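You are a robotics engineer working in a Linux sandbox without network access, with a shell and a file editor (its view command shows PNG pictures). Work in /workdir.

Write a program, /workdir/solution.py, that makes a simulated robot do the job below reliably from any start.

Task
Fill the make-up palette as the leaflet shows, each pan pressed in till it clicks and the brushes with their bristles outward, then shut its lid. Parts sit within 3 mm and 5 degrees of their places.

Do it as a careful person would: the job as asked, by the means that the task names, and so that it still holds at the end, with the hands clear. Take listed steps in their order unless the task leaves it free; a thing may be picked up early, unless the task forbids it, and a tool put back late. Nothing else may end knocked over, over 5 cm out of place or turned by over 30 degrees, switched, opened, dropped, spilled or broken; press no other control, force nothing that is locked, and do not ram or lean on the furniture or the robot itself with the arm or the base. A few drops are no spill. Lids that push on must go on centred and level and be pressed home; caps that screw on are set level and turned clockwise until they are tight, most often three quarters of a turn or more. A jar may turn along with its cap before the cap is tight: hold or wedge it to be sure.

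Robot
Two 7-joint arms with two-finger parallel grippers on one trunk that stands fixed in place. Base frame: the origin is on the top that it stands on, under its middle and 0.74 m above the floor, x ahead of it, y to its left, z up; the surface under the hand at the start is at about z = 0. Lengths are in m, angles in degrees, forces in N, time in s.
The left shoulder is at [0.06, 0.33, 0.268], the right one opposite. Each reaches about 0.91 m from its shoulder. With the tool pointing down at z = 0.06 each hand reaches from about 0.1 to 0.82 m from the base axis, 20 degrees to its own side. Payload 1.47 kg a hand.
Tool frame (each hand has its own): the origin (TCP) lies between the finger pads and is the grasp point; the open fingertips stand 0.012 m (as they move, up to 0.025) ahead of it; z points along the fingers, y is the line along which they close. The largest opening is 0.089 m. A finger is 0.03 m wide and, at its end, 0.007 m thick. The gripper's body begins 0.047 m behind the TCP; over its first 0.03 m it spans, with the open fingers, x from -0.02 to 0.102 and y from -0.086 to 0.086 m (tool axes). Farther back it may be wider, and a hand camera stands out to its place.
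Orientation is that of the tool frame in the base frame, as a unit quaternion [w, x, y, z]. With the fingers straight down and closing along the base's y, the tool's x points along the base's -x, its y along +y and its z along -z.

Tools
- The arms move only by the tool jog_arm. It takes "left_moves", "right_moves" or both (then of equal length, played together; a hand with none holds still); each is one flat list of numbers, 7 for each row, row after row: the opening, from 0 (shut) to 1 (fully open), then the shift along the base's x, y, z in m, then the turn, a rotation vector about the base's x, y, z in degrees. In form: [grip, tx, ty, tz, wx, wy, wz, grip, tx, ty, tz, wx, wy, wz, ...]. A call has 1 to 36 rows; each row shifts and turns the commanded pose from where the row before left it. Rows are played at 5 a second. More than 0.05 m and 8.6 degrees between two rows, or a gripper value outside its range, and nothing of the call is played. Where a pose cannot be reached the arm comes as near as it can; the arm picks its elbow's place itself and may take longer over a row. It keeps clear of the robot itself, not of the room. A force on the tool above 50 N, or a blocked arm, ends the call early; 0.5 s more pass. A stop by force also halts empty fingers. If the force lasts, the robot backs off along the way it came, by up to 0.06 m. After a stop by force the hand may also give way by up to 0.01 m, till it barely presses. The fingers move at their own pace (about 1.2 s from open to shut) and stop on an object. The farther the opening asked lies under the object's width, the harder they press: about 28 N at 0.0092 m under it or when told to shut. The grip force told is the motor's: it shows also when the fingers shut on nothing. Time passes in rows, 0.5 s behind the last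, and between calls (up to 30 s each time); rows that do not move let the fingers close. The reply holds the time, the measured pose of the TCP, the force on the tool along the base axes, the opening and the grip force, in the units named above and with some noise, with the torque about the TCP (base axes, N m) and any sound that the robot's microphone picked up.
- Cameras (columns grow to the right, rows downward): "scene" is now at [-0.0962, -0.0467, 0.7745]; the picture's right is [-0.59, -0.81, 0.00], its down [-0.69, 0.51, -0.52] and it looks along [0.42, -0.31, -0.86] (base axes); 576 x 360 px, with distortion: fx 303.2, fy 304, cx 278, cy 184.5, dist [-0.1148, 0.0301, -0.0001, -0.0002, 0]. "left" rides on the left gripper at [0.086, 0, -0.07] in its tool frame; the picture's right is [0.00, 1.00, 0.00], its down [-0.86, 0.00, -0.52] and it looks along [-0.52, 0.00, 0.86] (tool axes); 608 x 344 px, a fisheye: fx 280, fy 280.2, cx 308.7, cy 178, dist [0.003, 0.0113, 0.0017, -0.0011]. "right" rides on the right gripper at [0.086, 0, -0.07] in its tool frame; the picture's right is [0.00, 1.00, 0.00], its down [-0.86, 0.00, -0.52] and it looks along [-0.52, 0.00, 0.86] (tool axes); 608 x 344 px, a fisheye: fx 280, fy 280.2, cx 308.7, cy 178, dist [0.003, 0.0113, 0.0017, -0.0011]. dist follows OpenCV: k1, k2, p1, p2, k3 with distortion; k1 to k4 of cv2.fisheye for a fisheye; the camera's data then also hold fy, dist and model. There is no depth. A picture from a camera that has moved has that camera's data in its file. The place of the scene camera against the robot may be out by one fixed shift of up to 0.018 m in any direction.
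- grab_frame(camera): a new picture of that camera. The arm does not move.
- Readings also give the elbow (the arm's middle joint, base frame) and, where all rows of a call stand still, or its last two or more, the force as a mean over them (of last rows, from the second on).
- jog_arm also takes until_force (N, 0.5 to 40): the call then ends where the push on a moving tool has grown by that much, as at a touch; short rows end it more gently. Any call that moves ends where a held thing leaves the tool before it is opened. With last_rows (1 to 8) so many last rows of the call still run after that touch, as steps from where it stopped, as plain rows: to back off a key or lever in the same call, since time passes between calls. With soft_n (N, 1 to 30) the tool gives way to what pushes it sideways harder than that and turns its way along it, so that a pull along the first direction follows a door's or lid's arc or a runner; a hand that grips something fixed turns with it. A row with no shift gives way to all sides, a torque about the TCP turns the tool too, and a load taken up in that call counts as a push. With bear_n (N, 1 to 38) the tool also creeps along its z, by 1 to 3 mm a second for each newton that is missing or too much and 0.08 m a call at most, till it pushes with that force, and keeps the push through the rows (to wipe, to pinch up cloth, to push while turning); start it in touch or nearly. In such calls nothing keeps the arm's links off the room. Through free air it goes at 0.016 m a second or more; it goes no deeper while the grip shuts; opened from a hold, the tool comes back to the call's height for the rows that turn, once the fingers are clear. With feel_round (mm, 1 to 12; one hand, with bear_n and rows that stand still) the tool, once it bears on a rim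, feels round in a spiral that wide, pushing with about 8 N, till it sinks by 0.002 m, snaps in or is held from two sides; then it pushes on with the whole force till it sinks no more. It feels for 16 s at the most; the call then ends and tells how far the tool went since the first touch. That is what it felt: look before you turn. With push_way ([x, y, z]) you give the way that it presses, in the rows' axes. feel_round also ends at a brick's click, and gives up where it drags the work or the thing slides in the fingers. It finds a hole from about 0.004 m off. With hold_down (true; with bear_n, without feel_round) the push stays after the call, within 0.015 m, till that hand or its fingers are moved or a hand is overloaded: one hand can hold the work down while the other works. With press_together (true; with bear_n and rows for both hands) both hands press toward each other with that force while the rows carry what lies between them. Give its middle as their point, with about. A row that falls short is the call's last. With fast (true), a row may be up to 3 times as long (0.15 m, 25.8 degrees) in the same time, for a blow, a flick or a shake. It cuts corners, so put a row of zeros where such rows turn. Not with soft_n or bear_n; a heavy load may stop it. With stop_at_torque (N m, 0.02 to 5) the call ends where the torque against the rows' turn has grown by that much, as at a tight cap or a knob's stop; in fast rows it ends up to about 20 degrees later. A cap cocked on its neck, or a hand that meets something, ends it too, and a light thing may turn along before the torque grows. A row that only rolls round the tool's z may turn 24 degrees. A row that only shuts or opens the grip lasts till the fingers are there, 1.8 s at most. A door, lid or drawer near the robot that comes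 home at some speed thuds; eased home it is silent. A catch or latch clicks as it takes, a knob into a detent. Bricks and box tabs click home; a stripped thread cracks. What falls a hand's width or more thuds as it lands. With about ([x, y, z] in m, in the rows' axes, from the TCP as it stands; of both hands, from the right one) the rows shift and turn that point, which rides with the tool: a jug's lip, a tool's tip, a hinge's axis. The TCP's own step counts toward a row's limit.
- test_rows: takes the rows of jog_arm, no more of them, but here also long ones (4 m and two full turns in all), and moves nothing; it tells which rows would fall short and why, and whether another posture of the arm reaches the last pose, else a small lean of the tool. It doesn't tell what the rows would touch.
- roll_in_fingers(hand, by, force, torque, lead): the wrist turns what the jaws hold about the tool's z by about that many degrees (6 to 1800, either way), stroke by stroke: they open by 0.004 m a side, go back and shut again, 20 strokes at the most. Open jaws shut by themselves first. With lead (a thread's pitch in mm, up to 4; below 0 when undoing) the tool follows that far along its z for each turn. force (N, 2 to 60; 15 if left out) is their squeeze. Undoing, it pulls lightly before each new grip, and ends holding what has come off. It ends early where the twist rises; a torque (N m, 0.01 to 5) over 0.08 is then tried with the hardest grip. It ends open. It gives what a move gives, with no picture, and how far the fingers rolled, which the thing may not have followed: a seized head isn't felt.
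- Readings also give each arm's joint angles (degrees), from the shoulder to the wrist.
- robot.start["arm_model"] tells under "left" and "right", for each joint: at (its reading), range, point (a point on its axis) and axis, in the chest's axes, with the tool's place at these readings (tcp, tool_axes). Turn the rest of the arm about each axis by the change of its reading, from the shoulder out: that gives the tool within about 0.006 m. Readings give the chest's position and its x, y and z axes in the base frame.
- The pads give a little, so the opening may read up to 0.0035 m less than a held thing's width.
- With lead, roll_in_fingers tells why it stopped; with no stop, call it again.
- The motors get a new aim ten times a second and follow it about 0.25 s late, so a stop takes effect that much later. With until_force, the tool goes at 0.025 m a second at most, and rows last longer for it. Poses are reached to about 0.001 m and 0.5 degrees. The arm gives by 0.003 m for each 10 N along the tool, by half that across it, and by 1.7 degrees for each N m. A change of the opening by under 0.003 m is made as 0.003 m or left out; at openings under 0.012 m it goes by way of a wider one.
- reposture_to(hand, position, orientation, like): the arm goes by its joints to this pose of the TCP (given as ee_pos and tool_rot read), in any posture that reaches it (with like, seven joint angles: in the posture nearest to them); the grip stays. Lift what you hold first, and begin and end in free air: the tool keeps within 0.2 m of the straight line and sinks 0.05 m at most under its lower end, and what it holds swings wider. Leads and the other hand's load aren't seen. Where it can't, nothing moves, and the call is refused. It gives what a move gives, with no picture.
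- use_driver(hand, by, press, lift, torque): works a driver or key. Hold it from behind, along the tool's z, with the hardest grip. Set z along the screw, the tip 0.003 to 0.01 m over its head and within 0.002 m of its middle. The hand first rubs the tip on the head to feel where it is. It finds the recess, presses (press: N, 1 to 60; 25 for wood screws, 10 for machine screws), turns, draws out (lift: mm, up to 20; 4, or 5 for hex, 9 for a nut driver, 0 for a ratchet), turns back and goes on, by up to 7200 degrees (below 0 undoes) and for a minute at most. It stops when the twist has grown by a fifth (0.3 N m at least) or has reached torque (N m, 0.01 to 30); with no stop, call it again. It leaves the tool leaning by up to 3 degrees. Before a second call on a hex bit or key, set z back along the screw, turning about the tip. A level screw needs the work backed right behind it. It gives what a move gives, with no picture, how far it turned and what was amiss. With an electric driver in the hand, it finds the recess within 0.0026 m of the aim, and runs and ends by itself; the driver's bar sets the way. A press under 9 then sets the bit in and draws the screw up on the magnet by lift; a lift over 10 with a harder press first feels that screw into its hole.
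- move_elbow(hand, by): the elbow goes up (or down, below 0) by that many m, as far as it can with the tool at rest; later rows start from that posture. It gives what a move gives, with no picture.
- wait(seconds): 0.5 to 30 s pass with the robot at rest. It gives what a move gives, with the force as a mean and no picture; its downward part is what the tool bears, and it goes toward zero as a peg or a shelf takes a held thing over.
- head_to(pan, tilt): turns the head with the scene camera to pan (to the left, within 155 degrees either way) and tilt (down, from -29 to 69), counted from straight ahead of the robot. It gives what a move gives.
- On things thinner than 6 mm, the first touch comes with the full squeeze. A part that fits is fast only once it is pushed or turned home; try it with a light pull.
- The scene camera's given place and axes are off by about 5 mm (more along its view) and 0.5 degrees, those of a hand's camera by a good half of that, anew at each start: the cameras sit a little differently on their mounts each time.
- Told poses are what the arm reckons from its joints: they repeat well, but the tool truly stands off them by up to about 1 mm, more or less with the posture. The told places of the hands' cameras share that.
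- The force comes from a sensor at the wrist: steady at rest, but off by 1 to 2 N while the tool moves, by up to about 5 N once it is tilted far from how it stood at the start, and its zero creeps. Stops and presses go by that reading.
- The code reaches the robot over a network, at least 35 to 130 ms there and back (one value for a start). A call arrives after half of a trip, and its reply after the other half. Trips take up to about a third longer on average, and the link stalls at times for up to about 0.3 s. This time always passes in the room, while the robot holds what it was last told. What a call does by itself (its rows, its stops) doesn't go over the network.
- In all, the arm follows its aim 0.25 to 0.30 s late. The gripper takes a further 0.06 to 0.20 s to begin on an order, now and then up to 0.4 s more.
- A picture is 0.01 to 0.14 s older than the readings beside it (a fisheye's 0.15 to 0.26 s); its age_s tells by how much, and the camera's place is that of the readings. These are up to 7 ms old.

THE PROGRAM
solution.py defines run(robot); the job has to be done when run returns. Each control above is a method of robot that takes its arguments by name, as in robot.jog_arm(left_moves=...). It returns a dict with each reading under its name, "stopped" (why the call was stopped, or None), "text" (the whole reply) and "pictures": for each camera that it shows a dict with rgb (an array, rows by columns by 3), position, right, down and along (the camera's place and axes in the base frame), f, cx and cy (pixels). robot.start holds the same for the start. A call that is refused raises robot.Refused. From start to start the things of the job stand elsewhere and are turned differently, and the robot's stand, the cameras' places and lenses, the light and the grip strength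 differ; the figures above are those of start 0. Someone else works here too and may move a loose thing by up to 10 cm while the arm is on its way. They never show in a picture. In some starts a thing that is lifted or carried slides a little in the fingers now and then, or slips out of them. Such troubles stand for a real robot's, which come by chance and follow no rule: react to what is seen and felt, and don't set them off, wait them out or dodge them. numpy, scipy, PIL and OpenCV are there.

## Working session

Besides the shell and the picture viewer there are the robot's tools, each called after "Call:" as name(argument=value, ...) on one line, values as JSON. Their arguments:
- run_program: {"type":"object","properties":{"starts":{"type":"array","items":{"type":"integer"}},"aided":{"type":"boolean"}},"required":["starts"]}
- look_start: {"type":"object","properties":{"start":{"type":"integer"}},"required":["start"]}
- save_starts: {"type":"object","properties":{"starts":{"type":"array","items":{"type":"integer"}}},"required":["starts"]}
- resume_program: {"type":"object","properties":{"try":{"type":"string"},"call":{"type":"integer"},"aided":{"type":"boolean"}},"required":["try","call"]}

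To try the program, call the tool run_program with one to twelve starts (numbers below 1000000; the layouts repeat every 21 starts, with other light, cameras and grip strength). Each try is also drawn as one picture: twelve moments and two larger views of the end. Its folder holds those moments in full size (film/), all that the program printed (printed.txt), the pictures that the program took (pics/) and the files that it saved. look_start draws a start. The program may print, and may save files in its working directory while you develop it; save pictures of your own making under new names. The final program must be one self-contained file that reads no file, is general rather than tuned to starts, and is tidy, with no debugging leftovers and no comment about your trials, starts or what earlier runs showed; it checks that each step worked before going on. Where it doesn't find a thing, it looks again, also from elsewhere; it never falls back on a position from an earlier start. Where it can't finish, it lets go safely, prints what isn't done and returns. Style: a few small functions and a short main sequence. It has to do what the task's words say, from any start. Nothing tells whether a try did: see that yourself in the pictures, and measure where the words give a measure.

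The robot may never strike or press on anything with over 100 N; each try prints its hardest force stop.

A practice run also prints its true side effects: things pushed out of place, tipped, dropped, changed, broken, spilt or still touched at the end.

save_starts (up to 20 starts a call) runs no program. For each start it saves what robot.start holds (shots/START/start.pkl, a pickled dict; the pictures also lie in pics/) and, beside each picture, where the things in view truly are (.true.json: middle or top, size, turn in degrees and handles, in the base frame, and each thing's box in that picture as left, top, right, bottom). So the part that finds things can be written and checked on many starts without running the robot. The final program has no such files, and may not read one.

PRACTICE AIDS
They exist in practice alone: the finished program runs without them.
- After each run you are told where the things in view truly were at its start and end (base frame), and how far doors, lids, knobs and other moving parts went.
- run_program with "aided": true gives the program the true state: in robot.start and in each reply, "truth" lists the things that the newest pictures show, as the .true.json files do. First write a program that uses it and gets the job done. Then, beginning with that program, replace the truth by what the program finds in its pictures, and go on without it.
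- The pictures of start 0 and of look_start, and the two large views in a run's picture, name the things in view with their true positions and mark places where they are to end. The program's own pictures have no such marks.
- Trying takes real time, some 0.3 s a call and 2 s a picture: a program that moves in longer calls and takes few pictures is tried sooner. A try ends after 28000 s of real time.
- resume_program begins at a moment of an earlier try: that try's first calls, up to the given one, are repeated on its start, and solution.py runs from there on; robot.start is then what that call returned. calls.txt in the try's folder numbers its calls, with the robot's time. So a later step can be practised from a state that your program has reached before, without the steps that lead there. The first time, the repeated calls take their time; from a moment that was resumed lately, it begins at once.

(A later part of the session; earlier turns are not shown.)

```bash
cd /workdir && ls && wc -l src/*.py dev.py && cat build.sh
```

```text
boundary.pkl
build.sh
carve.py
carved.pkl
carveshow.py
data
dev.py
dev_run.py
dev_util.py
dump.py
f1.txt
f2.txt
fake.py
feas.py
feas2.py
feas3.py
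ins.pkl
kin.py
kin0.py
lay.py
lg.sh
lib.py
mont.py
ov.py
pics
probe_samples.pkl
runs
shots
sm.py
sm.sh
solution.py
src
src_bak1
start0
t1.py
t10.py
t11.py
t12.py
t13.py
t14.py
t2.py
t20.py
t21.py
t22.py
t23.py
t24.py
t25.py
t26.py
t27.py
t28.py
t29.py
t3.py
t30.py
t31.py
t32.py
t33.py
t34.py
t35.py
t36.py
t4.py
t5.py
t6.py
t7.py
t8.py
t9.py
truth.py
util.py
vis0.py
x_feel.py
x_hop.py
x_probe.py
x_res.py
x_settle.py
x_slip.py
x_walk.py
   47 src/a_head.py
  134 src/b_kin.py
  214 src/c_world.py
  149 src/d_arm.py
   88 src/e_view.py
  116 src/f_find.py
  114 src/f_parts.py
  152 src/g_plan.py
  390 src/h_job.py
   99 dev.py
 1503 total
#!/bin/sh
cd /workdir; cat src/[a-z]_*.py > lib.py; cat lib.py dev.py "$@" > solution.py; python3 -c "import ast;ast.parse(open('solution.py').read())"
```

```bash
cd /workdir && cat src/a_head.py src/b_kin.py src/c_world.py
```

```text
"""Fill the make-up palette as its leaflet shows and shut the lid."""
import copy
import itertools
from dataclasses import dataclass, replace

import cv2
import numpy as np
from scipy import ndimage
from scipy.optimize import least_squares, linear_sum_assignment
from scipy.sparse.csgraph import dijkstra
from scipy.spatial.distance import cdist
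from scipy.spatial.transform import Rotation

X, Y, Z = np.eye(3)


class Failed(Exception):
    """A step did not work."""


def unit(v):
    return v / np.maximum(np.linalg.norm(v, axis=-1, keepdims=True), 1e-12)


def wrap(angle, period=2 * np.pi):
    return (angle + period / 2) % period - period / 2


def rot_z(angle):
    R = np.zeros(np.shape(angle) + (3, 3))
    R[..., 0, 0] = R[..., 1, 1] = np.cos(angle)
    R[..., 1, 0], R[..., 0, 1], R[..., 2, 2] = np.sin(angle), -np.sin(angle), 1
    return R


def rot(vector):
    return Rotation.from_rotvec(vector).as_matrix()


def grid(corner, step, shape):
    return corner + step * np.moveaxis(np.indices(shape), 0, -1)


def tool_axes(yaw, lean=0.0):
    """Fingers down, camera on the side opposite to yaw; a positive lean raises the camera."""
    return rot_z(yaw) @ np.diag([-1.0, 1, -1]) @ rot(lean * Y)


# ---------------------------------------------------------------- the robot's build

HANDS = ('left', 'right')
BASE = {'left': np.array([.06, .33, 0]), 'right': np.array([.06, -.33, 0])}
JOINT_ORIGIN = np.array([(0, 0, .268), (0, 0, 0), (0, -.293, 0), (.0525, 0, 0),
                         (.0775, -.3425, 0), (0, 0, 0), (.076, .097, 0)])
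JOINT_TWIST = [rot(np.radians(a) * X) for a in (0, -90, 90, 90, 90, 90, -90)]
JOINT_SIGN = {'left': np.array([-1, 1, -1, -1, -1, 1, -1]), 'right': np.array([1, 1, 1, -1, 1, 1, 1])}
JOINT_ZERO = np.array([0, 0, 0, 180, 0, 0, 0])
JOINT_RANGE = np.radians([(-171, 171), (-112, 114), (-171, 171), (4, 155), (-171, 171), (-90, 172), (-171, 171)])
JOINT_WEIGHT = np.array([1, 1, .8, .8, .5, .5, .2])
FLANGE = .1498
MAX_OPENING = .089
PAD_HALF = .016


def chain(start, end, radius, step=.03):
    """Spheres (x, y, z, radius) along a line."""
    count = int(np.ceil(np.linalg.norm(np.subtract(end, start)) / step)) + 1
    return [(*centre, radius) for centre in np.linspace(start, end, count)]


LINK_SPHERES = [
    chain((0, 0, .1), (0, 0, .16), .061) + chain((.018, 0, 0), (.018, 0, .1), .068)
    + chain((-.035, 0, 0), (-.035, 0, .1), .068),
    chain((0, 0, -.1), (0, 0, -.02), .058) + chain((0, -.01, 0), (0, .04, 0), .06),
    chain((0, 0, .04), (0, 0, .075), .056) + chain((0, -.03, .072), (0, -.1, .065), .05)
    + chain((0, -.12, .04), (0, -.17, 0), .052),
    chain((0, 0, -.11), (.03, 0, -.04), .052) + chain((.0525, 0, 0), (.0525, -.03, 0), .054),
    chain((0, 0, .03), (0, 0, .065), .054) + chain((.02, -.015, .065), (.0775, -.06, .06), .048)
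    + chain((.0775, -.08, .045), (.0775, -.15, 0), .048),
    chain((0, 0, -.18), (0, 0, -.12), .045) + chain((0, .02, -.1), (0, .06, -.05), .04)
    + chain((0, .06, -.025), (0, .06, 0), .04),
    chain((0, 0, -.02), (0, 0, .02), .044) + chain((.03, 0, 0), (.076, 0, 0), .044)
    + chain((.076, .03, 0), (.076, .08, 0), .044)]
LINK_OF = np.concatenate([[link] * len(spheres) for link, spheres in enumerate(LINK_SPHERES)])
ARM_SPHERES = np.concatenate(LINK_SPHERES)
MAST_SPHERES = np.array(
    chain((0, 0, .01), (0, 0, .035), .052) + chain((0, 0, .06), (0, 0, .11), .036)
    + chain((-.1, 0, .13), (.035, 0, .13), .034, .02) + chain((-.07, 0, .16), (-.13, 0, .7), .04)
    + chain((-.11, -.03, .76), (-.11, .03, .76), .07))


def fingertip(opening):
    """How far the fingertips stand ahead of the TCP."""
    return np.sqrt(.055 ** 2 - (opening / 2 - .009) ** 2) - .0297


def hand_spheres(opening):
    """The gripper and its camera in the tool frame."""
    tip, gap = fingertip(opening), opening / 2
    spheres = [(0, 0, -.15, .042), (-.042, 0, -.1, .024), (.093, 0, -.083, .024),
               (.065, 0, -.105, .018), (.045, 0, -.12, .018)]
    for side in (-1, 1):
        spheres += [(0, side * .02, -.072, .028), (0, side * .012, -.11, .036), (0, side * .035, -.092, .022),
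                    (0, side * (gap + .026), tip - .083, .017), (0, side * (gap + .025), tip - .061, .014)]
        for out, back, radius in ((.0035, .0035, .0035), (.0035, .009, .0035), (.0055, .017, .0055),
                                  (.0055, .027, .0055), (.009, .037, .009), (.013, .047, .012)):
            y, x = side * (gap + out), PAD_HALF - radius
            spheres += chain((-x, y, tip - back), (x, y, tip - back), radius, 2 * radius)
    return np.array(spheres)


def link_frames(hand, Q):
    """Origins and axes of the base and the seven links for each posture; the last origin is the TCP."""
    Q = np.atleast_2d(Q)
    origins, axes = [np.tile(BASE[hand], (len(Q), 1))], [np.tile(np.eye(3), (len(Q), 1, 1))]
    for joint in range(7):
        origins.append(origins[-1] + axes[-1] @ JOINT_ORIGIN[joint])
        axes.append(axes[-1] @ JOINT_TWIST[joint] @ rot_z(Q[:, joint]))
    origins[7] = origins[7] + FLANGE * axes[7][:, :, 2]
    return np.stack(origins, 1), np.stack(axes, 1)


def tool_pose(hand, q):
    origins, axes = link_frames(hand, q)
    return origins[0, 7], axes[0, 7]


def body_spheres(hand, Q, gripper):
    """Centres (posture, sphere, xyz), radii and link numbers of the whole arm."""
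    origins, axes = link_frames(hand, Q)
    spheres, links = np.vstack([ARM_SPHERES, gripper]), np.r_[LINK_OF, [7] * len(gripper)]
    centres = [origins[:, [link]] + spheres[links == link, :3] @ axes[:, link].swapaxes(1, 2) for link in range(8)]
    return np.concatenate(centres, 1), spheres[:, 3], links


def within_range(Q):
    return ((Q > JOINT_RANGE[:, 0]) & (Q < JOINT_RANGE[:, 1])).all(-1)


def postures(hand, p, R):
    """The postures that put the TCP at a pose, in closed form for a sweep of the last joint."""
    q7 = np.radians(np.arange(-168, 169, 3.0))
    R6 = R @ rot_z(-q7) @ JOINT_TWIST[6].T
    wrist = p - FLANGE * R[:, 2] - R6 @ JOINT_ORIGIN[6] - BASE[hand] - JOINT_ORIGIN[0]
    upper, fore = np.array([.0525, 0, .293]), JOINT_ORIGIN[4]
    a, b = np.linalg.norm(upper), np.linalg.norm(fore)
    bend = ((wrist ** 2).sum(1) - a * a - b * b) / (2 * a * b)
    q4 = np.pi - np.arccos(np.clip(bend, -1, 1)) - np.arcsin(upper[0] / a) - np.arcsin(fore[0] / b)
    R34 = JOINT_TWIST[3] @ rot_z(q4)
    line, line3, forearm3 = unit(wrist), unit(upper + R34 @ fore), R34 @ -Y
    normal3, axis6 = np.cross(line3, Y), R6[:, :, 2]
    along = (axis6 * line).sum(1)
    across = axis6 - along[:, None] * line
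    swing = -(forearm3 * line3).sum(1) * along / ((forearm3 * normal3).sum(1) * np.linalg.norm(across, axis=1) + 1e-12)
    solved, swing, found = (abs(bend) < 1) & (abs(swing) < 1), np.clip(swing, -1, 1)[:, None], []
    for side, flip in itertools.product((1, -1), (0, 1)):
        normal = swing * unit(across) + side * np.sqrt(1 - swing ** 2) * np.cross(line, unit(across))
        R3 = (np.stack([line, normal, np.cross(line, normal)], 2)
              @ np.stack([line3, normal3, np.cross(line3, normal3)], 1))
        M = (R3 @ R34 @ JOINT_TWIST[4]).swapaxes(1, 2) @ R6
        Q = np.stack([wrap(np.arctan2(R3[:, 1, 2], R3[:, 0, 2]) + flip * np.pi),
                      np.arccos(np.clip(R3[:, 2, 2], -1, 1)) * (1 - 2 * flip),
                      wrap(np.arctan2(R3[:, 2, 1], -R3[:, 2, 0]) + flip * np.pi), q4,
                      np.arctan2(M[:, 0, 2], -M[:, 1, 2]), np.arctan2(M[:, 2, 0], M[:, 2, 1]), q7], 1)
        found.append(Q[solved & within_range(Q)])
    return np.concatenate(found)


def follow(hand, Q, poses):
    """Postures (pose, posture, joint) as the TCP is jogged through poses with the least joint motion."""
    track = []
    for point, R in poses:
        for _ in range(2):
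            origins, axes = link_frames(hand, Q)
            joints = axes[:, 1:, :, 2]
            jacobian = np.concatenate([np.cross(joints, origins[:, 7:] - origins[:, 1:]), joints], 2).swapaxes(1, 2)
            turn = Rotation.from_matrix(R @ axes[:, 7].swapaxes(1, 2)).as_rotvec()
            Q = Q + (np.linalg.pinv(jacobian) @ np.c_[point - origins[:, 7], turn][..., None])[..., 0]
        track.append(Q)
    return np.array(track)


# ---------------------------------------------------------------- the work

PALETTE_SIZE = np.array([.244, .136, .013])
HINGE = np.array([0, .07, .013])
LID_LENGTH, LID_DEPTH, LID_OPEN = .138, .012, np.radians(140)
SEAT = .008
SIZES = {'square': np.array([.03, .03, .012]), 'round': np.array([.042, .042, .012]),
         'brush': np.array([.1, .01, .01])}
BACK_ROW = ('champagne', 'gilt', 'copper', 'cocoa', 'plum', 'petal')
FRONT_ROW = ('frost', 'slate', 'moss', 'lagoon', 'navy', 'poppy')
COLUMNS = (-.098, -.0625, -.027, .0085, .044, .091)
# The leaflet, in its order: each part's shape, place and turn in the palette's frame (y toward the hinge).
LEAFLET = {name: ('round' if name == row[-1] else 'square', (x, y), 0.0)
           for row, y in ((BACK_ROW, .04), (FRONT_ROW, -.04)) for name, x in zip(row, COLUMNS)}
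LEAFLET.update({'pink brush': ('brush', (-.058, 0), np.pi), 'white brush': ('brush', (.058, 0), 0.0)})


@dataclass
class Thing:
    """Something that lies flat: the middle of its underside and its turn (a brush: toward its bristles)."""
    name: str
    shape: str
    foot: np.ndarray
    yaw: float

    @property
    def size(self):
        return SIZES.get(self.shape, PALETTE_SIZE)

    def at(self, offset):
        return self.foot + np.asarray(offset) @ rot_z(self.yaw).T

    def spheres(self):
        length, width, height = self.size
        return [(*self.at((x, 0, height / 2)), width / 2)
                for x in np.linspace(-1, 1, round(length / width)) * (length - width) / 2]

    def box(self):
        return self.at(self.size[2] / 2 * Z), rot_z(self.yaw), self.size / 2


def place_of(name, palette):
    shape, (x, y), yaw = LEAFLET[name]
    return Thing(name, shape, palette.at((x, y, SEAT)), palette.yaw + yaw)


def lid_frame(palette, angle):
    """The hinge's middle and the lid's axes: along the hinge, from the free edge to it, and outward."""
    return palette.at(HINGE), rot_z(palette.yaw) @ rot(-angle * X)


def box_distance(points, box):
    centre, axes, half = box
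    over = abs((points - centre) @ axes) - half
    return np.linalg.norm(np.maximum(over, 0), axis=-1) + np.minimum(over.max(-1), 0)


PARK = {'left': np.radians([60, -20, 0, 75, 0, 95, 0]), 'right': np.radians([0, -20, 0, 140, 0, 90, 0])}
# How far the arm sweeps for a radian of each joint; the room wanted at wall, table, surroundings, work and robot.
SWEEP, ROOMY = np.array([.6, .6, .4, .5, .25, .25, .1]), np.array([.02, .012, .012, .012, .02])
GRID_CORNER, GRID_STEP, GRID_SHAPE = np.array([-.2, -1.0, 0]), .01, (105, 180, 45)


class World:
    """What the arms have to keep clear of."""

    def __init__(self):
        self.wall = -np.inf
        self.field = None
        self.palette = None
        self.lid = LID_OPEN
        self.parts = {}
        self.fitted = []
        self.last_seen = np.array([.25, -.2, 0])
        self.posture = {}
        self.shunned = []
        self.random = np.random.default_rng(0)

    def lose(self, name):
        self.last_seen = self.parts.pop(name).foot

    def move_palette(self, palette):
        self.palette = replace(palette, foot=palette.foot * (1, 1, 0))
        self.parts.update({name: place_of(name, self.palette) for name in self.fitted})

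    def set_heights(self, heights):
        """Take a height map for the surroundings, without the things and the robot, which are known better."""
        cells = grid(GRID_CORNER, GRID_STEP, GRID_SHAPE)
        floor = cells[:, :, 0]
        known = (floor[..., 0] < -.06) | (floor[..., 1] < self.wall + .025)
        for foot in (*BASE.values(), np.zeros(3)):
            known |= np.linalg.norm(floor - foot, axis=-1) < .115
        for box in self.boxes(['lid']):
            distance = box_distance(floor, box)
            known |= (distance < .005) | (distance < .03) & (heights < .07)
        self.field = (ndimage.distance_transform_edt(cells[..., 2] >= (heights * ~known)[..., None]) - .5) * GRID_STEP
        self.heights = heights * ~known

    def boxes(self, skip):
        boxes = {name: part.box() for name, part in self.parts.items()}
        if self.palette:
            hinge, axes = lid_frame(self.palette, self.lid)
            half = np.array([PALETTE_SIZE[0], LID_LENGTH, LID_DEPTH]) / 2
            boxes.update(palette=self.palette.box(), lid=(hinge + axes @ (half * (0, -1, 1)), axes, half))
        return [box for name, box in boxes.items() if name not in skip]

    def around(self, points):
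        """The distance from the surroundings, which are all lower than 0.3 m."""
        cells = np.moveaxis((points - GRID_CORNER) / GRID_STEP, -1, 0)
        return np.maximum(ndimage.map_coordinates(self.field, cells, order=1, mode='nearest'), points[..., 2] - .3)

    def room(self, centres, radii, skip):
        """Clearance of spheres from the wall, the table, the surroundings and the work."""
        work = np.full(centres.shape[:-1], .05) + radii
        low = centres[..., 2] - radii < .2
        for box in self.boxes(skip):
            work[low] = np.minimum(work[low], box_distance(centres[low], box))
        gaps = (centres[..., 1] - self.wall - .008, centres[..., 2], self.around(centres), work)
        return np.stack([(gap - radii).min(-1) for gap in gaps], -1)

    def clearance(self, hand, Q, gripper, skip=(), others=PARK):
        """Spare distance (posture, kind of obstacle) beyond a margin that grows with the thickness of the link."""
        centres, radii, links = body_spheres(hand, Q, gripper)
        padded = radii + np.minimum(.25 * radii, .012)
        other = HANDS[hand == 'left']
        idle, idle_radii, _ = body_spheres(other, others[other], hand_spheres(MAX_OPENING))
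        fixed = np.vstack([np.c_[idle[0], idle_radii], MAST_SPHERES])
        moving = links >= 2
        robot = (cdist(centres[:, moving].reshape(-1, 3), fixed[:, :3]) - fixed[:, 3]).min(1)
        robot = (robot.reshape(len(centres), -1) - padded[moving]).min(1)
        for outer, inner in ((links >= 5, links <= 2), (links == 7, (links == 3) | (links == 4))):
            apart = np.linalg.norm(centres[:, outer, None] - centres[:, None, inner], axis=-1)
            robot = np.minimum(robot, (apart - padded[outer, None] - radii[inner]).min((1, 2)))
        return np.c_[self.room(centres[:, moving], padded[moving], skip), robot]

    def hand_fits(self, poses, gripper, skip):
        centres = np.array([p + gripper[:, :3] @ R.T for p, R in poses])
        return self.room(centres, gripper[:, 3] * 1.25, skip).min() >= 0

    def reach(self, hand, poses, gripper, skip=()):
        """The cost and first posture of the best way to jog the TCP through poses, or None."""
        if not self.hand_fits(poses, gripper, skip):
            return None
        Q = postures(hand, *poses[-1])
        if not len(Q):
            return None
        cost = (.15 * abs(Q - self.posture[hand]) @ JOINT_WEIGHT + .3 * abs(Q[:, 2]) + .3 * abs(Q[:, 4])
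                + 4 * np.maximum(.3 - Q[:, 3], 0) + 2 * np.maximum(abs(Q) - 2.7, 0).sum(1)
                + 2 * np.maximum(abs(Q[:, [1, 2, 4]]) - 1.5, 0).sum(1) + .3 * (abs(Q[:, 1]) < .07))
        cost += sum(3 * np.exp(-2 * (((Q - q) * JOINT_WEIGHT) ** 2).sum(1)) for q in self.shunned)
        order = np.argsort(cost)
        for batch in np.array_split(order, len(order) // 24 + 1):
            batch = batch[self.clearance(hand, Q[batch], gripper, skip).min(1) >= 0]
            if not len(batch):
                continue
            track = follow(hand, Q[batch], poses[::-1])
            spare = self.clearance(hand, track.reshape(-1, 7), gripper, skip).reshape(len(poses), -1, 5).min(0)
            smooth = abs(np.diff(track, axis=0, prepend=track[:1])).max((0, 2)) < .25
            fine = (spare.min(1) >= 0) & within_range(track).all(0) & smooth
            if fine.any():
                total = cost[batch] + 25 * np.maximum(.03 - spare[:, [0, 2, 4]], 0).sum(1)
                best = np.argmin(np.where(fine, total, np.inf))
                return total[best], track[-1, best]
        return None

    def route(self, hand, goal, gripper):
        """Postures between which the joints can go straight to the goal, from a lazily checked road map, or None."""
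        start, random = self.posture[hand], self.random
        ends = np.array([start, goal])
        spare = self.clearance(hand, ends, gripper, (), self.posture) - .003

        def free(Q):
            needed = np.minimum((spare + widening * (abs(Q[:, None] - ends) @ SWEEP)[..., None]).min(1), ROOMY)
            return (self.clearance(hand, Q, gripper, (), self.posture) >= needed).all(1) & within_range(Q * .98)

        nodes = [start, goal]
        for q in ends:
            p, R = tool_pose(hand, q)
            nodes += list(follow(hand, q[None], [(p + up * Z, R) for up in np.arange(.03, .25, .03)])[1::2, 0])
        nodes = np.array(nodes)
        for widening, spreads in ((.05, (0, .15, .3, .5)), (0, (.3, .7, 1))):
            checked = {}
            for spread in spreads:
                if spread:
                    extra = start + random.random((120, 1)) * (goal - start) + random.normal(0, spread, (120, 7))
                    nodes = np.vstack([nodes, extra[free(extra)][:30]])
                if path := shortest_free(nodes, free, checked):
                    return nodes[path]
        return None


def shortest_free(nodes, free, checked):
    """The shortest chain of nodes from the first to the second whose straight pieces are all free, or None."""
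    length = cdist(nodes * JOINT_WEIGHT, nodes * JOINT_WEIGHT) + .15
    for (i, j), is_free in checked.items():
        length[i, j] = length[j, i] = length[i, j] * is_free
    for _ in range(120):
        previous = dijkstra(length, indices=1, return_predecessors=True)[1]
        path = [0, previous[0]]
        while path[-1] > 1:
            path.append(previous[path[-1]])
        if path[-1] < 0:
            return None
        for i, j in itertools.pairwise(path):
            if (i, j) not in checked:
                Q = np.linspace(nodes[i], nodes[j], int(abs(nodes[j] - nodes[i]) @ SWEEP / .02) + 8)
                checked[i, j] = free(Q[3::6]).all() and free(Q).all()
            if not checked[i, j]:
                length[i, j] = length[j, i] = 0
                break
        else:
            return path
    return None
```

```bash
cd /workdir && cat src/d_arm.py src/e_view.py src/f_find.py
```

```text
# ---------------------------------------------------------------- moving

STIFFNESS = 1400


def hops(hand, a, b):
    """Cut a straight joint move into pieces in which the tool stays near a straight line."""
    for count in itertools.count(int(abs(b - a)[:6].max() / 1.4) + 1):
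        tcp = link_frames(hand, np.linspace(a, b, 8 * count + 1))[0][:, 7]
        pieces = [tcp[i:i + 9] for i in range(0, 8 * count, 8)]
        if all(np.linalg.norm(p - np.linspace(p[0], p[-1], 9), axis=1).max() < .12
               and min(p[0, 2], p[-1, 2]) - p[:, 2].min() < .025 for p in pieces):
            return np.linspace(a, b, count + 1)[1:]


@dataclass
class Held:
    """A part in a hand: the grip's turn and lean, and the part's foot and spheres in the tool frame."""
    part: Thing
    hand: str
    turn: float
    lean: float
    foot: np.ndarray
    spheres: list


class Arms:
    """Both arms: one works while the other stays parked."""

    def __init__(self, robot, world):
        self.robot, self.world, self.reading = robot, world, {}
        self.opening = {hand: MAX_OPENING for hand in HANDS}
        self.retreat = {hand: [] for hand in HANDS}
        self.held = None
        self.sounds = 0
        self.mount = {camera: np.zeros(6) for camera in (*HANDS, 'scene')}
        self.note(robot.start)

    def note(self, reply):
        self.reading = reply
        self.sounds += any(word in str(reply.get('heard')) for word in ('snap', 'click'))
        for hand in HANDS:
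            angles = JOINT_SIGN[hand] * np.array(reply[hand + '_joint angles']) + JOINT_ZERO
            self.world.posture[hand] = np.radians(angles)
        if self.held and self.width(self.held.hand) < .005:
            held, self.held = self.held, None
            self.world.last_seen = self.pose(held.hand)[0]
            raise Failed(f'{held.part.name} slipped out')
        return reply

    def pose(self, hand):
        w, *xyz = self.reading[hand + '_tool_rot']
        return np.array(self.reading[hand + '_ee_pos']), Rotation.from_quat([*xyz, w]).as_matrix()

    def width(self, hand):
        return self.reading[hand + '_width']

    def gripper(self, hand):
        """Spheres round the hand and what it holds, in the tool frame."""
        return np.vstack([hand_spheres(self.width(hand)), *(self.held.spheres if self.held and self.held.hand == hand else ())])

    def jog(self, hand, poses=(), opening=None, step=.04, **stops):
        """Move the TCP straight through poses; with none, only the fingers move."""
        if opening is not None:
            self.opening[hand] = opening
        moves = [] if poses else [np.zeros(6)]
        for (p0, R0), (p1, R1) in itertools.pairwise([self.pose(hand), *poses]):
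            turn = Rotation.from_matrix(R1 @ R0.T).as_rotvec(degrees=True)
            count = int(max(np.linalg.norm(p1 - p0) / step, np.linalg.norm(turn) / 8)) + 1
            moves += [np.r_[p1 - p0, turn] / count] * count
        rows = [float(value) for move in moves for value in (self.opening[hand] / MAX_OPENING, *move)]
        try:
            return self.note(self.robot.jog_arm(**{hand + '_moves': rows}, **stops))
        except self.robot.Refused as reason:
            raise Failed(reason) from None

    def glide(self, hand, poses, skip, slack=.003, **stops):
        """Jog through poses, if the whole arm stays clear on that way."""
        track = follow(hand, self.world.posture[hand][None], poses)[:, 0]
        spare = self.world.clearance(hand, track, hand_spheres(self.width(hand)), skip, self.world.posture)
        if (spare.min(0) < (-.005, -.003, -.008, -.002, -.008)).any() or not within_range(track).all():
            self.world.shunned.append(track[-1])
            raise Failed(f'the way of the {hand} arm is not clear {spare.min(0).round(3)}')
        reply = self.jog(hand, poses, **stops)
        if not reply['stopped'] and np.linalg.norm(self.pose(hand)[0] - poses[-1][0]) > slack:
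            self.world.shunned.append(track[-1])
            raise Failed(f'the {hand} arm fell short')
        return reply

    def touch(self, hand, pose, force):
        """Lower the tool slowly to a little under a pose, until it meets that force; how far above the pose it rests."""
        p, R = pose
        self.jog(hand, [(p - (.004 + force / STIFFNESS) * Z, R)], step=.002, until_force=force)
        return self.pose(hand)[0][2] - p[2]

    def back_off(self, hand):
        """Go back the way that the hand has come down."""
        poses, self.retreat[hand] = self.retreat[hand], []
        height = self.pose(hand)[0][2]
        poses = [pose for pose in poses[:-1] if pose[0][2] > height] + poses[-1:]
        if poses:
            self.jog(hand, poses)

    def hop(self, hand, q, pose):
        x, y, z, w = Rotation.from_matrix(pose[1]).as_quat()
        like = (np.degrees(q) - JOINT_ZERO) * JOINT_SIGN[hand]
        try:
            reply = self.note(self.robot.reposture_to(hand=hand, position=pose[0].tolist(),
                                                      orientation=[w, x, y, z], like=like.tolist()))
        except self.robot.Refused:
            return False
        if reply['stopped']:
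            raise Failed(reply['stopped'])
        origins = link_frames(hand, [q, self.world.posture[hand]])[0]
        return abs(origins[0] - origins[1]).max() < .04 and abs(self.world.posture[hand] - q).max() < .6

    def travel(self, hand, goal):
        """Go by the joints to a posture, around everything known; plan anew where the arm strays or refuses."""
        for _ in range(3):
            path = self.world.route(hand, goal, self.gripper(hand))
            if path is None:
                break
            if all(self.hop(hand, q, tool_pose(hand, q)) for a, b in itertools.pairwise(path) for q in hops(hand, a, b)):
                return
        self.world.shunned.append(goal)
        raise Failed(f'the {hand} arm found no way')

    def park(self, hand):
        if abs(self.world.posture[hand] - PARK[hand])[:6].max() > .15:
            self.travel(hand, np.r_[PARK[hand][:6], self.world.posture[hand][6]])

    def go(self, hand, goal, opening=None):
        """Park the other arm and travel."""
        self.park(HANDS[hand == 'left'])
        if opening is not None and opening < self.width(hand) - .002:
            self.jog(hand, opening=opening)
        self.travel(hand, goal)
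        if opening is not None and opening > self.width(hand) + .002:
            self.jog(hand, opening=opening)

    def look(self, camera):
        """A picture, once the arms have come to rest."""
        self.note(self.robot.wait(seconds=.6))
        screens = []
        if camera in HANDS:
            (p, R), gripper = self.pose(camera), self.gripper(camera)
            screens = np.c_[p + gripper[:, :3] @ R.T, gripper[:, 3]][gripper[:, 2] > -.06]
        return View(self.robot.grab_frame(camera=camera)['pictures'][camera], self.mount[camera], screens)


# ---------------------------------------------------------------- pictures

LEAFLET_SLOPE = 3.0
CAMERA_AT = np.array([.086, 0, -.07])
# Logarithms of red, green and blue to lightness, saturation and hue; the wood's grain leaves the hue alone.
TONE = np.float32([(.3, .5, .2), (.45, .44, -.89), (.89, -1.34, .45)])


class View:
    """A picture as tones against the table's wood; mount corrects its camera's place, screens are spheres before it."""

    def __init__(self, picture, mount=np.zeros(6), screens=()):
        self.picture, self.mount, self.screens = picture, mount, list(screens)
        self.told = np.array([picture[axis] for axis in ('right', 'down', 'along')]).T
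        self.rgb = cv2.GaussianBlur(np.float32(picture['rgb']), (0, 0), .7)
        tone = np.log(self.rgb + 8) @ TONE.T
        smooth, lit = cv2.GaussianBlur(tone, (0, 0), 1.3), self.rgb[..., 0] > 45
        warm = smooth[lit & (smooth[..., 1] > .14)]
        counts, *edges = np.histogram2d(warm[:, 1], warm[:, 2], 50, ((.1, .6), (-.25, .25)), weights=warm[:, 1] ** 2)
        peak = np.unravel_index(ndimage.gaussian_filter(counts, 1.5).argmax(), counts.shape)
        usual = np.median(warm[np.hypot(warm[:, 1] - edges[0][peak[0]], warm[:, 2] - edges[1][peak[1]]) < .06], 0)
        self.tone, smooth = tone - usual, smooth - usual
        self.level = float(np.exp(usual[0]))
        self.wood = np.uint8(lit & (smooth[..., 0] > -.7) & (abs(smooth[..., 1]) < .17) & (abs(smooth[..., 2]) < .035))

    @property
    def position(self):
        return self.picture['position'] + self.told @ self.mount[:3]

    def project(self, points):
        lens = self.picture
        x, y, z = np.moveaxis((points - self.position) @ self.told @ rot(self.mount[3:]), -1, 0)
        k, radius = lens['dist'], np.hypot(x, y) + 1e-9
        angle = np.arctan2(radius, z)
        if lens['model'] == 'fisheye':
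            bent = angle * np.polyval([*k[::-1], 1], np.minimum(angle, 1.5) ** 2)
        else:
            slope = np.tan(np.minimum(angle, 1.1))
            bent = slope * np.polyval([k[4], k[1], k[0], 1], slope ** 2)
        return np.stack([lens['cx'] + lens['f'] * bent * x / radius, lens['cy'] + lens['fy'] * bent * y / radius], -1)

    def covers(self, pixels, border=1):
        return ((pixels > border) & (pixels < np.array(self.wood.shape[::-1]) - 1 - border)).all(-1)

    def hides(self, points, screens=()):
        """Which points lie behind the gripper, or behind further spheres."""
        spheres = np.reshape([*self.screens, *screens], (-1, 4))
        centres = spheres[:, :3] - self.position
        along = unit(points - self.position) @ centres.T
        return (((centres ** 2).sum(1) - along ** 2 < (1.25 * spheres[:, 3] + .002) ** 2) & (along > 0)).any(1)

    def sample(self, image, points):
        return pixels_at(image, self.project(points))


def pixels_at(image, pixels):
    """The image at fractional pixels; zero outside it."""
    values = cv2.remap(image, np.float32(pixels).reshape(len(pixels), -1, 2), None, cv2.INTER_LINEAR)
    return values.reshape(pixels.shape[:-1] + image.shape[2:])


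def find_wall(views, needed):
    """The y of the wall on the right: the farthest line that so many views show as the end of the wood."""
    table, ends = grid(np.array([-.08, -1.1, 0]), .004, (170, 200, 1))[:, :, 0], []
    for view in views:
        wood = ndimage.binary_opening(view.sample(view.wood, table), np.ones((5, 5)))
        if wood.any():
            ends.append(np.percentile(table[0, wood[wood.any(1)].argmax(1), 1], 10))
    if len(ends) < needed:
        raise Failed('the table is not in view')
    return sorted(ends)[needed - 1]


def find_heights(views):
    """How high things may stand: all is free from the lowest point up through which the table has been seen."""
    voxels, free = grid(GRID_CORNER, GRID_STEP, GRID_SHAPE), np.zeros(GRID_SHAPE, bool)
    for view in views:
        inside = view.sample(cv2.distanceTransform(view.wood, cv2.DIST_L2, 3), voxels)
        margin = .007 if view.picture['model'] == 'fisheye' else .03
        free |= inside > np.maximum(margin * view.picture['f'] / np.linalg.norm(voxels - view.position, axis=-1), 4)
    heights = ndimage.grey_closing(np.where(free.any(2), free.argmax(2), GRID_SHAPE[2]) * GRID_STEP, 2)
    leaflets = ndimage.binary_dilation(ndimage.binary_opening(heights > .3, np.ones((9, 15))), iterations=8)
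    for row in range(1, len(heights)):
        slope = np.where(leaflets[row] & (heights[row - 1] < .3), LEAFLET_SLOPE * GRID_STEP, np.inf)
        heights[row] = np.minimum(heights[row], heights[row - 1] + slope)
    return heights


# ---------------------------------------------------------------- finding the palette

MOUNT_DOUBT = np.array([.002, .002, .004, .005, .005, .005])
BLOOM = -.15
FINE, COARSE = (.003, .003, .0015), (.012, .008, .005, .003, .0015)


def rectangle(half, spacing):
    """Points along a rectangle's sides and the outward direction at each."""
    points, outward = [], []
    for way, side in itertools.product((0, 1), (-1, 1)):
        length = half[1 - way] - spacing
        for along in np.linspace(-length, length, int(2 * length / spacing) + 1):
            outward.append(side * (X, Y)[way])
            points.append(outward[-1] * half[way] + along * (Y, X)[way])
    return np.array(points), np.array(outward)


def seek_edges(view, points, ways, reach, clear):
    """The first clear edge in the picture, going each way across each point: pixels, normals and contrast."""
    pixels = view.project(points)
    normals = unit(view.project(points + 1e-3 * np.cross(Z, ways)) - pixels) @ [[0, 1], [-1, 0]]
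    spans = ((view.project(points + reach * ways) - pixels) * normals).sum(1, keepdims=True) + 1
    steps = np.arange(-1, 1.001, .25 / np.ceil(spans.max() + 1)) * np.ceil(spans.max() + 1)
    profile = pixels_at(view.rgb, pixels[:, None] + steps[:, None] * normals[:, None])
    change = np.linalg.norm(profile[:, 8:] - profile[:, :-8], axis=2) / view.level
    peaks = change * (change == ndimage.maximum_filter1d(change, 7)) * (abs(steps[4:-4]) < spans - .25)
    first = (peaks >= clear * peaks.max(1, keepdims=True)).argmax(1)
    contrast = peaks[np.arange(len(first)), first]
    weight = np.maximum(change - .75 * contrast[:, None], 1e-9) * (abs(np.arange(change.shape[1]) - first[:, None]) < 5)
    pixels = pixels + (weight @ steps[4:-4] / weight.sum(1))[:, None] * normals
    return pixels, normals, contrast * view.covers(pixels, 4)


def soften(errors, scale):
    """Errors for a fit in which the far-off ones count little."""
    return scale * np.arcsinh(errors / scale)


def palette_edges(view, palette, fitted, reach):
    """Points in sight on the deck's outline and the fitted parts, in the palette's frame, and the edges seen there."""
    points, outward = rectangle(PALETTE_SIZE / 2, .003)
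    points[:, 2] = PALETTE_SIZE[2]
    to_camera = (view.position - palette.foot) @ rot_z(palette.yaw) - points
    screens = [sphere for name in fitted for sphere in place_of(name, palette).spheres()]
    side_hidden = (to_camera * outward).sum(1) < .1 * to_camera[:, 2]
    lines = [(points, outward, side_hidden & ~view.hides(palette.at(points), screens), np.full(len(points), .3))]
    for name in fitted:
        place = place_of(name, replace(palette, foot=np.zeros(3), yaw=0))
        points, outward = face_outline(place.shape)
        points = place.at(points)
        lines.append((points, outward @ rot_z(place.yaw).T, ~view.hides(palette.at(points)), np.full(len(points), .5)))
    points, outward, seen, clear = (np.concatenate(column) for column in zip(*lines))
    seen &= view.covers(view.project(palette.at(points)), 6)
    edges = seek_edges(view, palette.at(points), outward @ rot_z(palette.yaw).T, reach, clear[:, None] if reach < .004 else 1)
    return [values[seen] for values in (points, outward, *edges)]


def fit_palette(views, palette, fitted=(), reaches=FINE, calibrate=False):
    """The palette's pose that suits its edges in the views, and the share of them that agree, in the worse direction.

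    With calibrate, the views, all of one camera, get that camera's true mount. Without, the height is left a
    little free, which takes up what is amiss in the camera's."""
    def moved(values):
        foot = np.r_[palette.foot[:2] + values[:2], 0 if calibrate else values[3]]
        return replace(palette, foot=foot, yaw=palette.yaw + values[2])

    def errors(values):
        for view in views * calibrate:
            view.mount = values[3:]
        return np.concatenate([((view.project(moved(values).at(points)) - pixels) * normals).sum(1) - BLOOM
                               for view, (points, _, pixels, normals, _) in zip(views, edges)])

    values = np.r_[0, 0, 0, views[0].mount if calibrate else 0]
    doubt = np.r_[reaches[0], reaches[0], .1, MOUNT_DOUBT if calibrate else .001]
    for reach in reaches:
        edges = [palette_edges(view, moved(values), fitted, reach) for view in views]
        found = np.concatenate([edge[4] for edge in edges]) > FAINT
        values = least_squares(lambda v: np.r_[soften(errors(v), 150 * reach) * found, v / doubt], values, x_scale=.01).x
    agree, ways = found & (abs(errors(values)) < .7), abs(np.concatenate([edge[1] for edge in edges])[:, :2])
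    return moved(values), ((agree @ ways + 4) / (ways.sum(0) + 4)).min()


def spot_palette(views, wall):
    """The palette roughly: a dark rectangle of its size in the wood; its hinge may be on either side."""
    step = .004
    table = grid(np.array([-.05, wall, PALETTE_SIZE[2] / 2]), step, (170, 300, 1))[:, :, 0]
    wood = np.any([view.sample(view.wood, table) for view in views], 0)
    dark = np.any([view.sample(view.tone, table)[..., 0] < -.5 for view in views], 0) & ~wood
    patch, found = grid(np.array([-.16, -.16, 0]), step, (81, 81, 1))[:, :, 0], []
    for yaw in np.radians(np.arange(0, 180, 3)):
        beyond = np.concatenate([side * (patch @ rot_z(yaw))[..., :2] - PALETTE_SIZE[:2] / 2 for side in (-1, 1)], 2)
        strips = [(beyond.argmax(2) == side) & (abs(beyond.max(2) - .009) < .005) for side in range(4)]
        inside = mean_over(beyond.max(2) < 0)
        score = cv2.filter2D(np.float32(~wood), -1, inside) ** 6 * np.minimum(2 * cv2.filter2D(np.float32(dark), -1, inside), 1) ** 3
        score *= np.prod([cv2.filter2D(np.float32(wood), -1, mean_over(strip)) for strip in strips], 0)
        found.append((score.max(), yaw, table.reshape(-1, 3)[score.argmax()]))
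    score, yaw, middle = max(found, key=lambda best: best[0])
    if score < .15:
        raise Failed('the palette is not in view')
    return Thing('palette', 'palette', middle * (1, 1, 0), yaw)


def mean_over(mask):
    return np.float32(mask / mask.sum())


def hinge_signs(views, palette):
    """How well the golden knuckles show where the hinge should be, and the wood paler behind the lid."""
    hinge, axes = lid_frame(palette, LID_OPEN)
    knuckles = palette.at(HINGE + np.outer([-.08, -.07, -.06, .06, .07, .08], X))
    plate = hinge + grid(np.array([-.1, -.12, LID_DEPTH]), .01, (21, 11, 1))[:, :, 0] @ axes.T
    behind = [view.sample(view.tone, plate)[view.sample(view.wood, plate) > 0, 1] for view in views]
    return np.mean([view.sample(view.tone, knuckles)[:, 1] for view in views]) - 2 * np.concatenate([[0], *behind]).mean()
```

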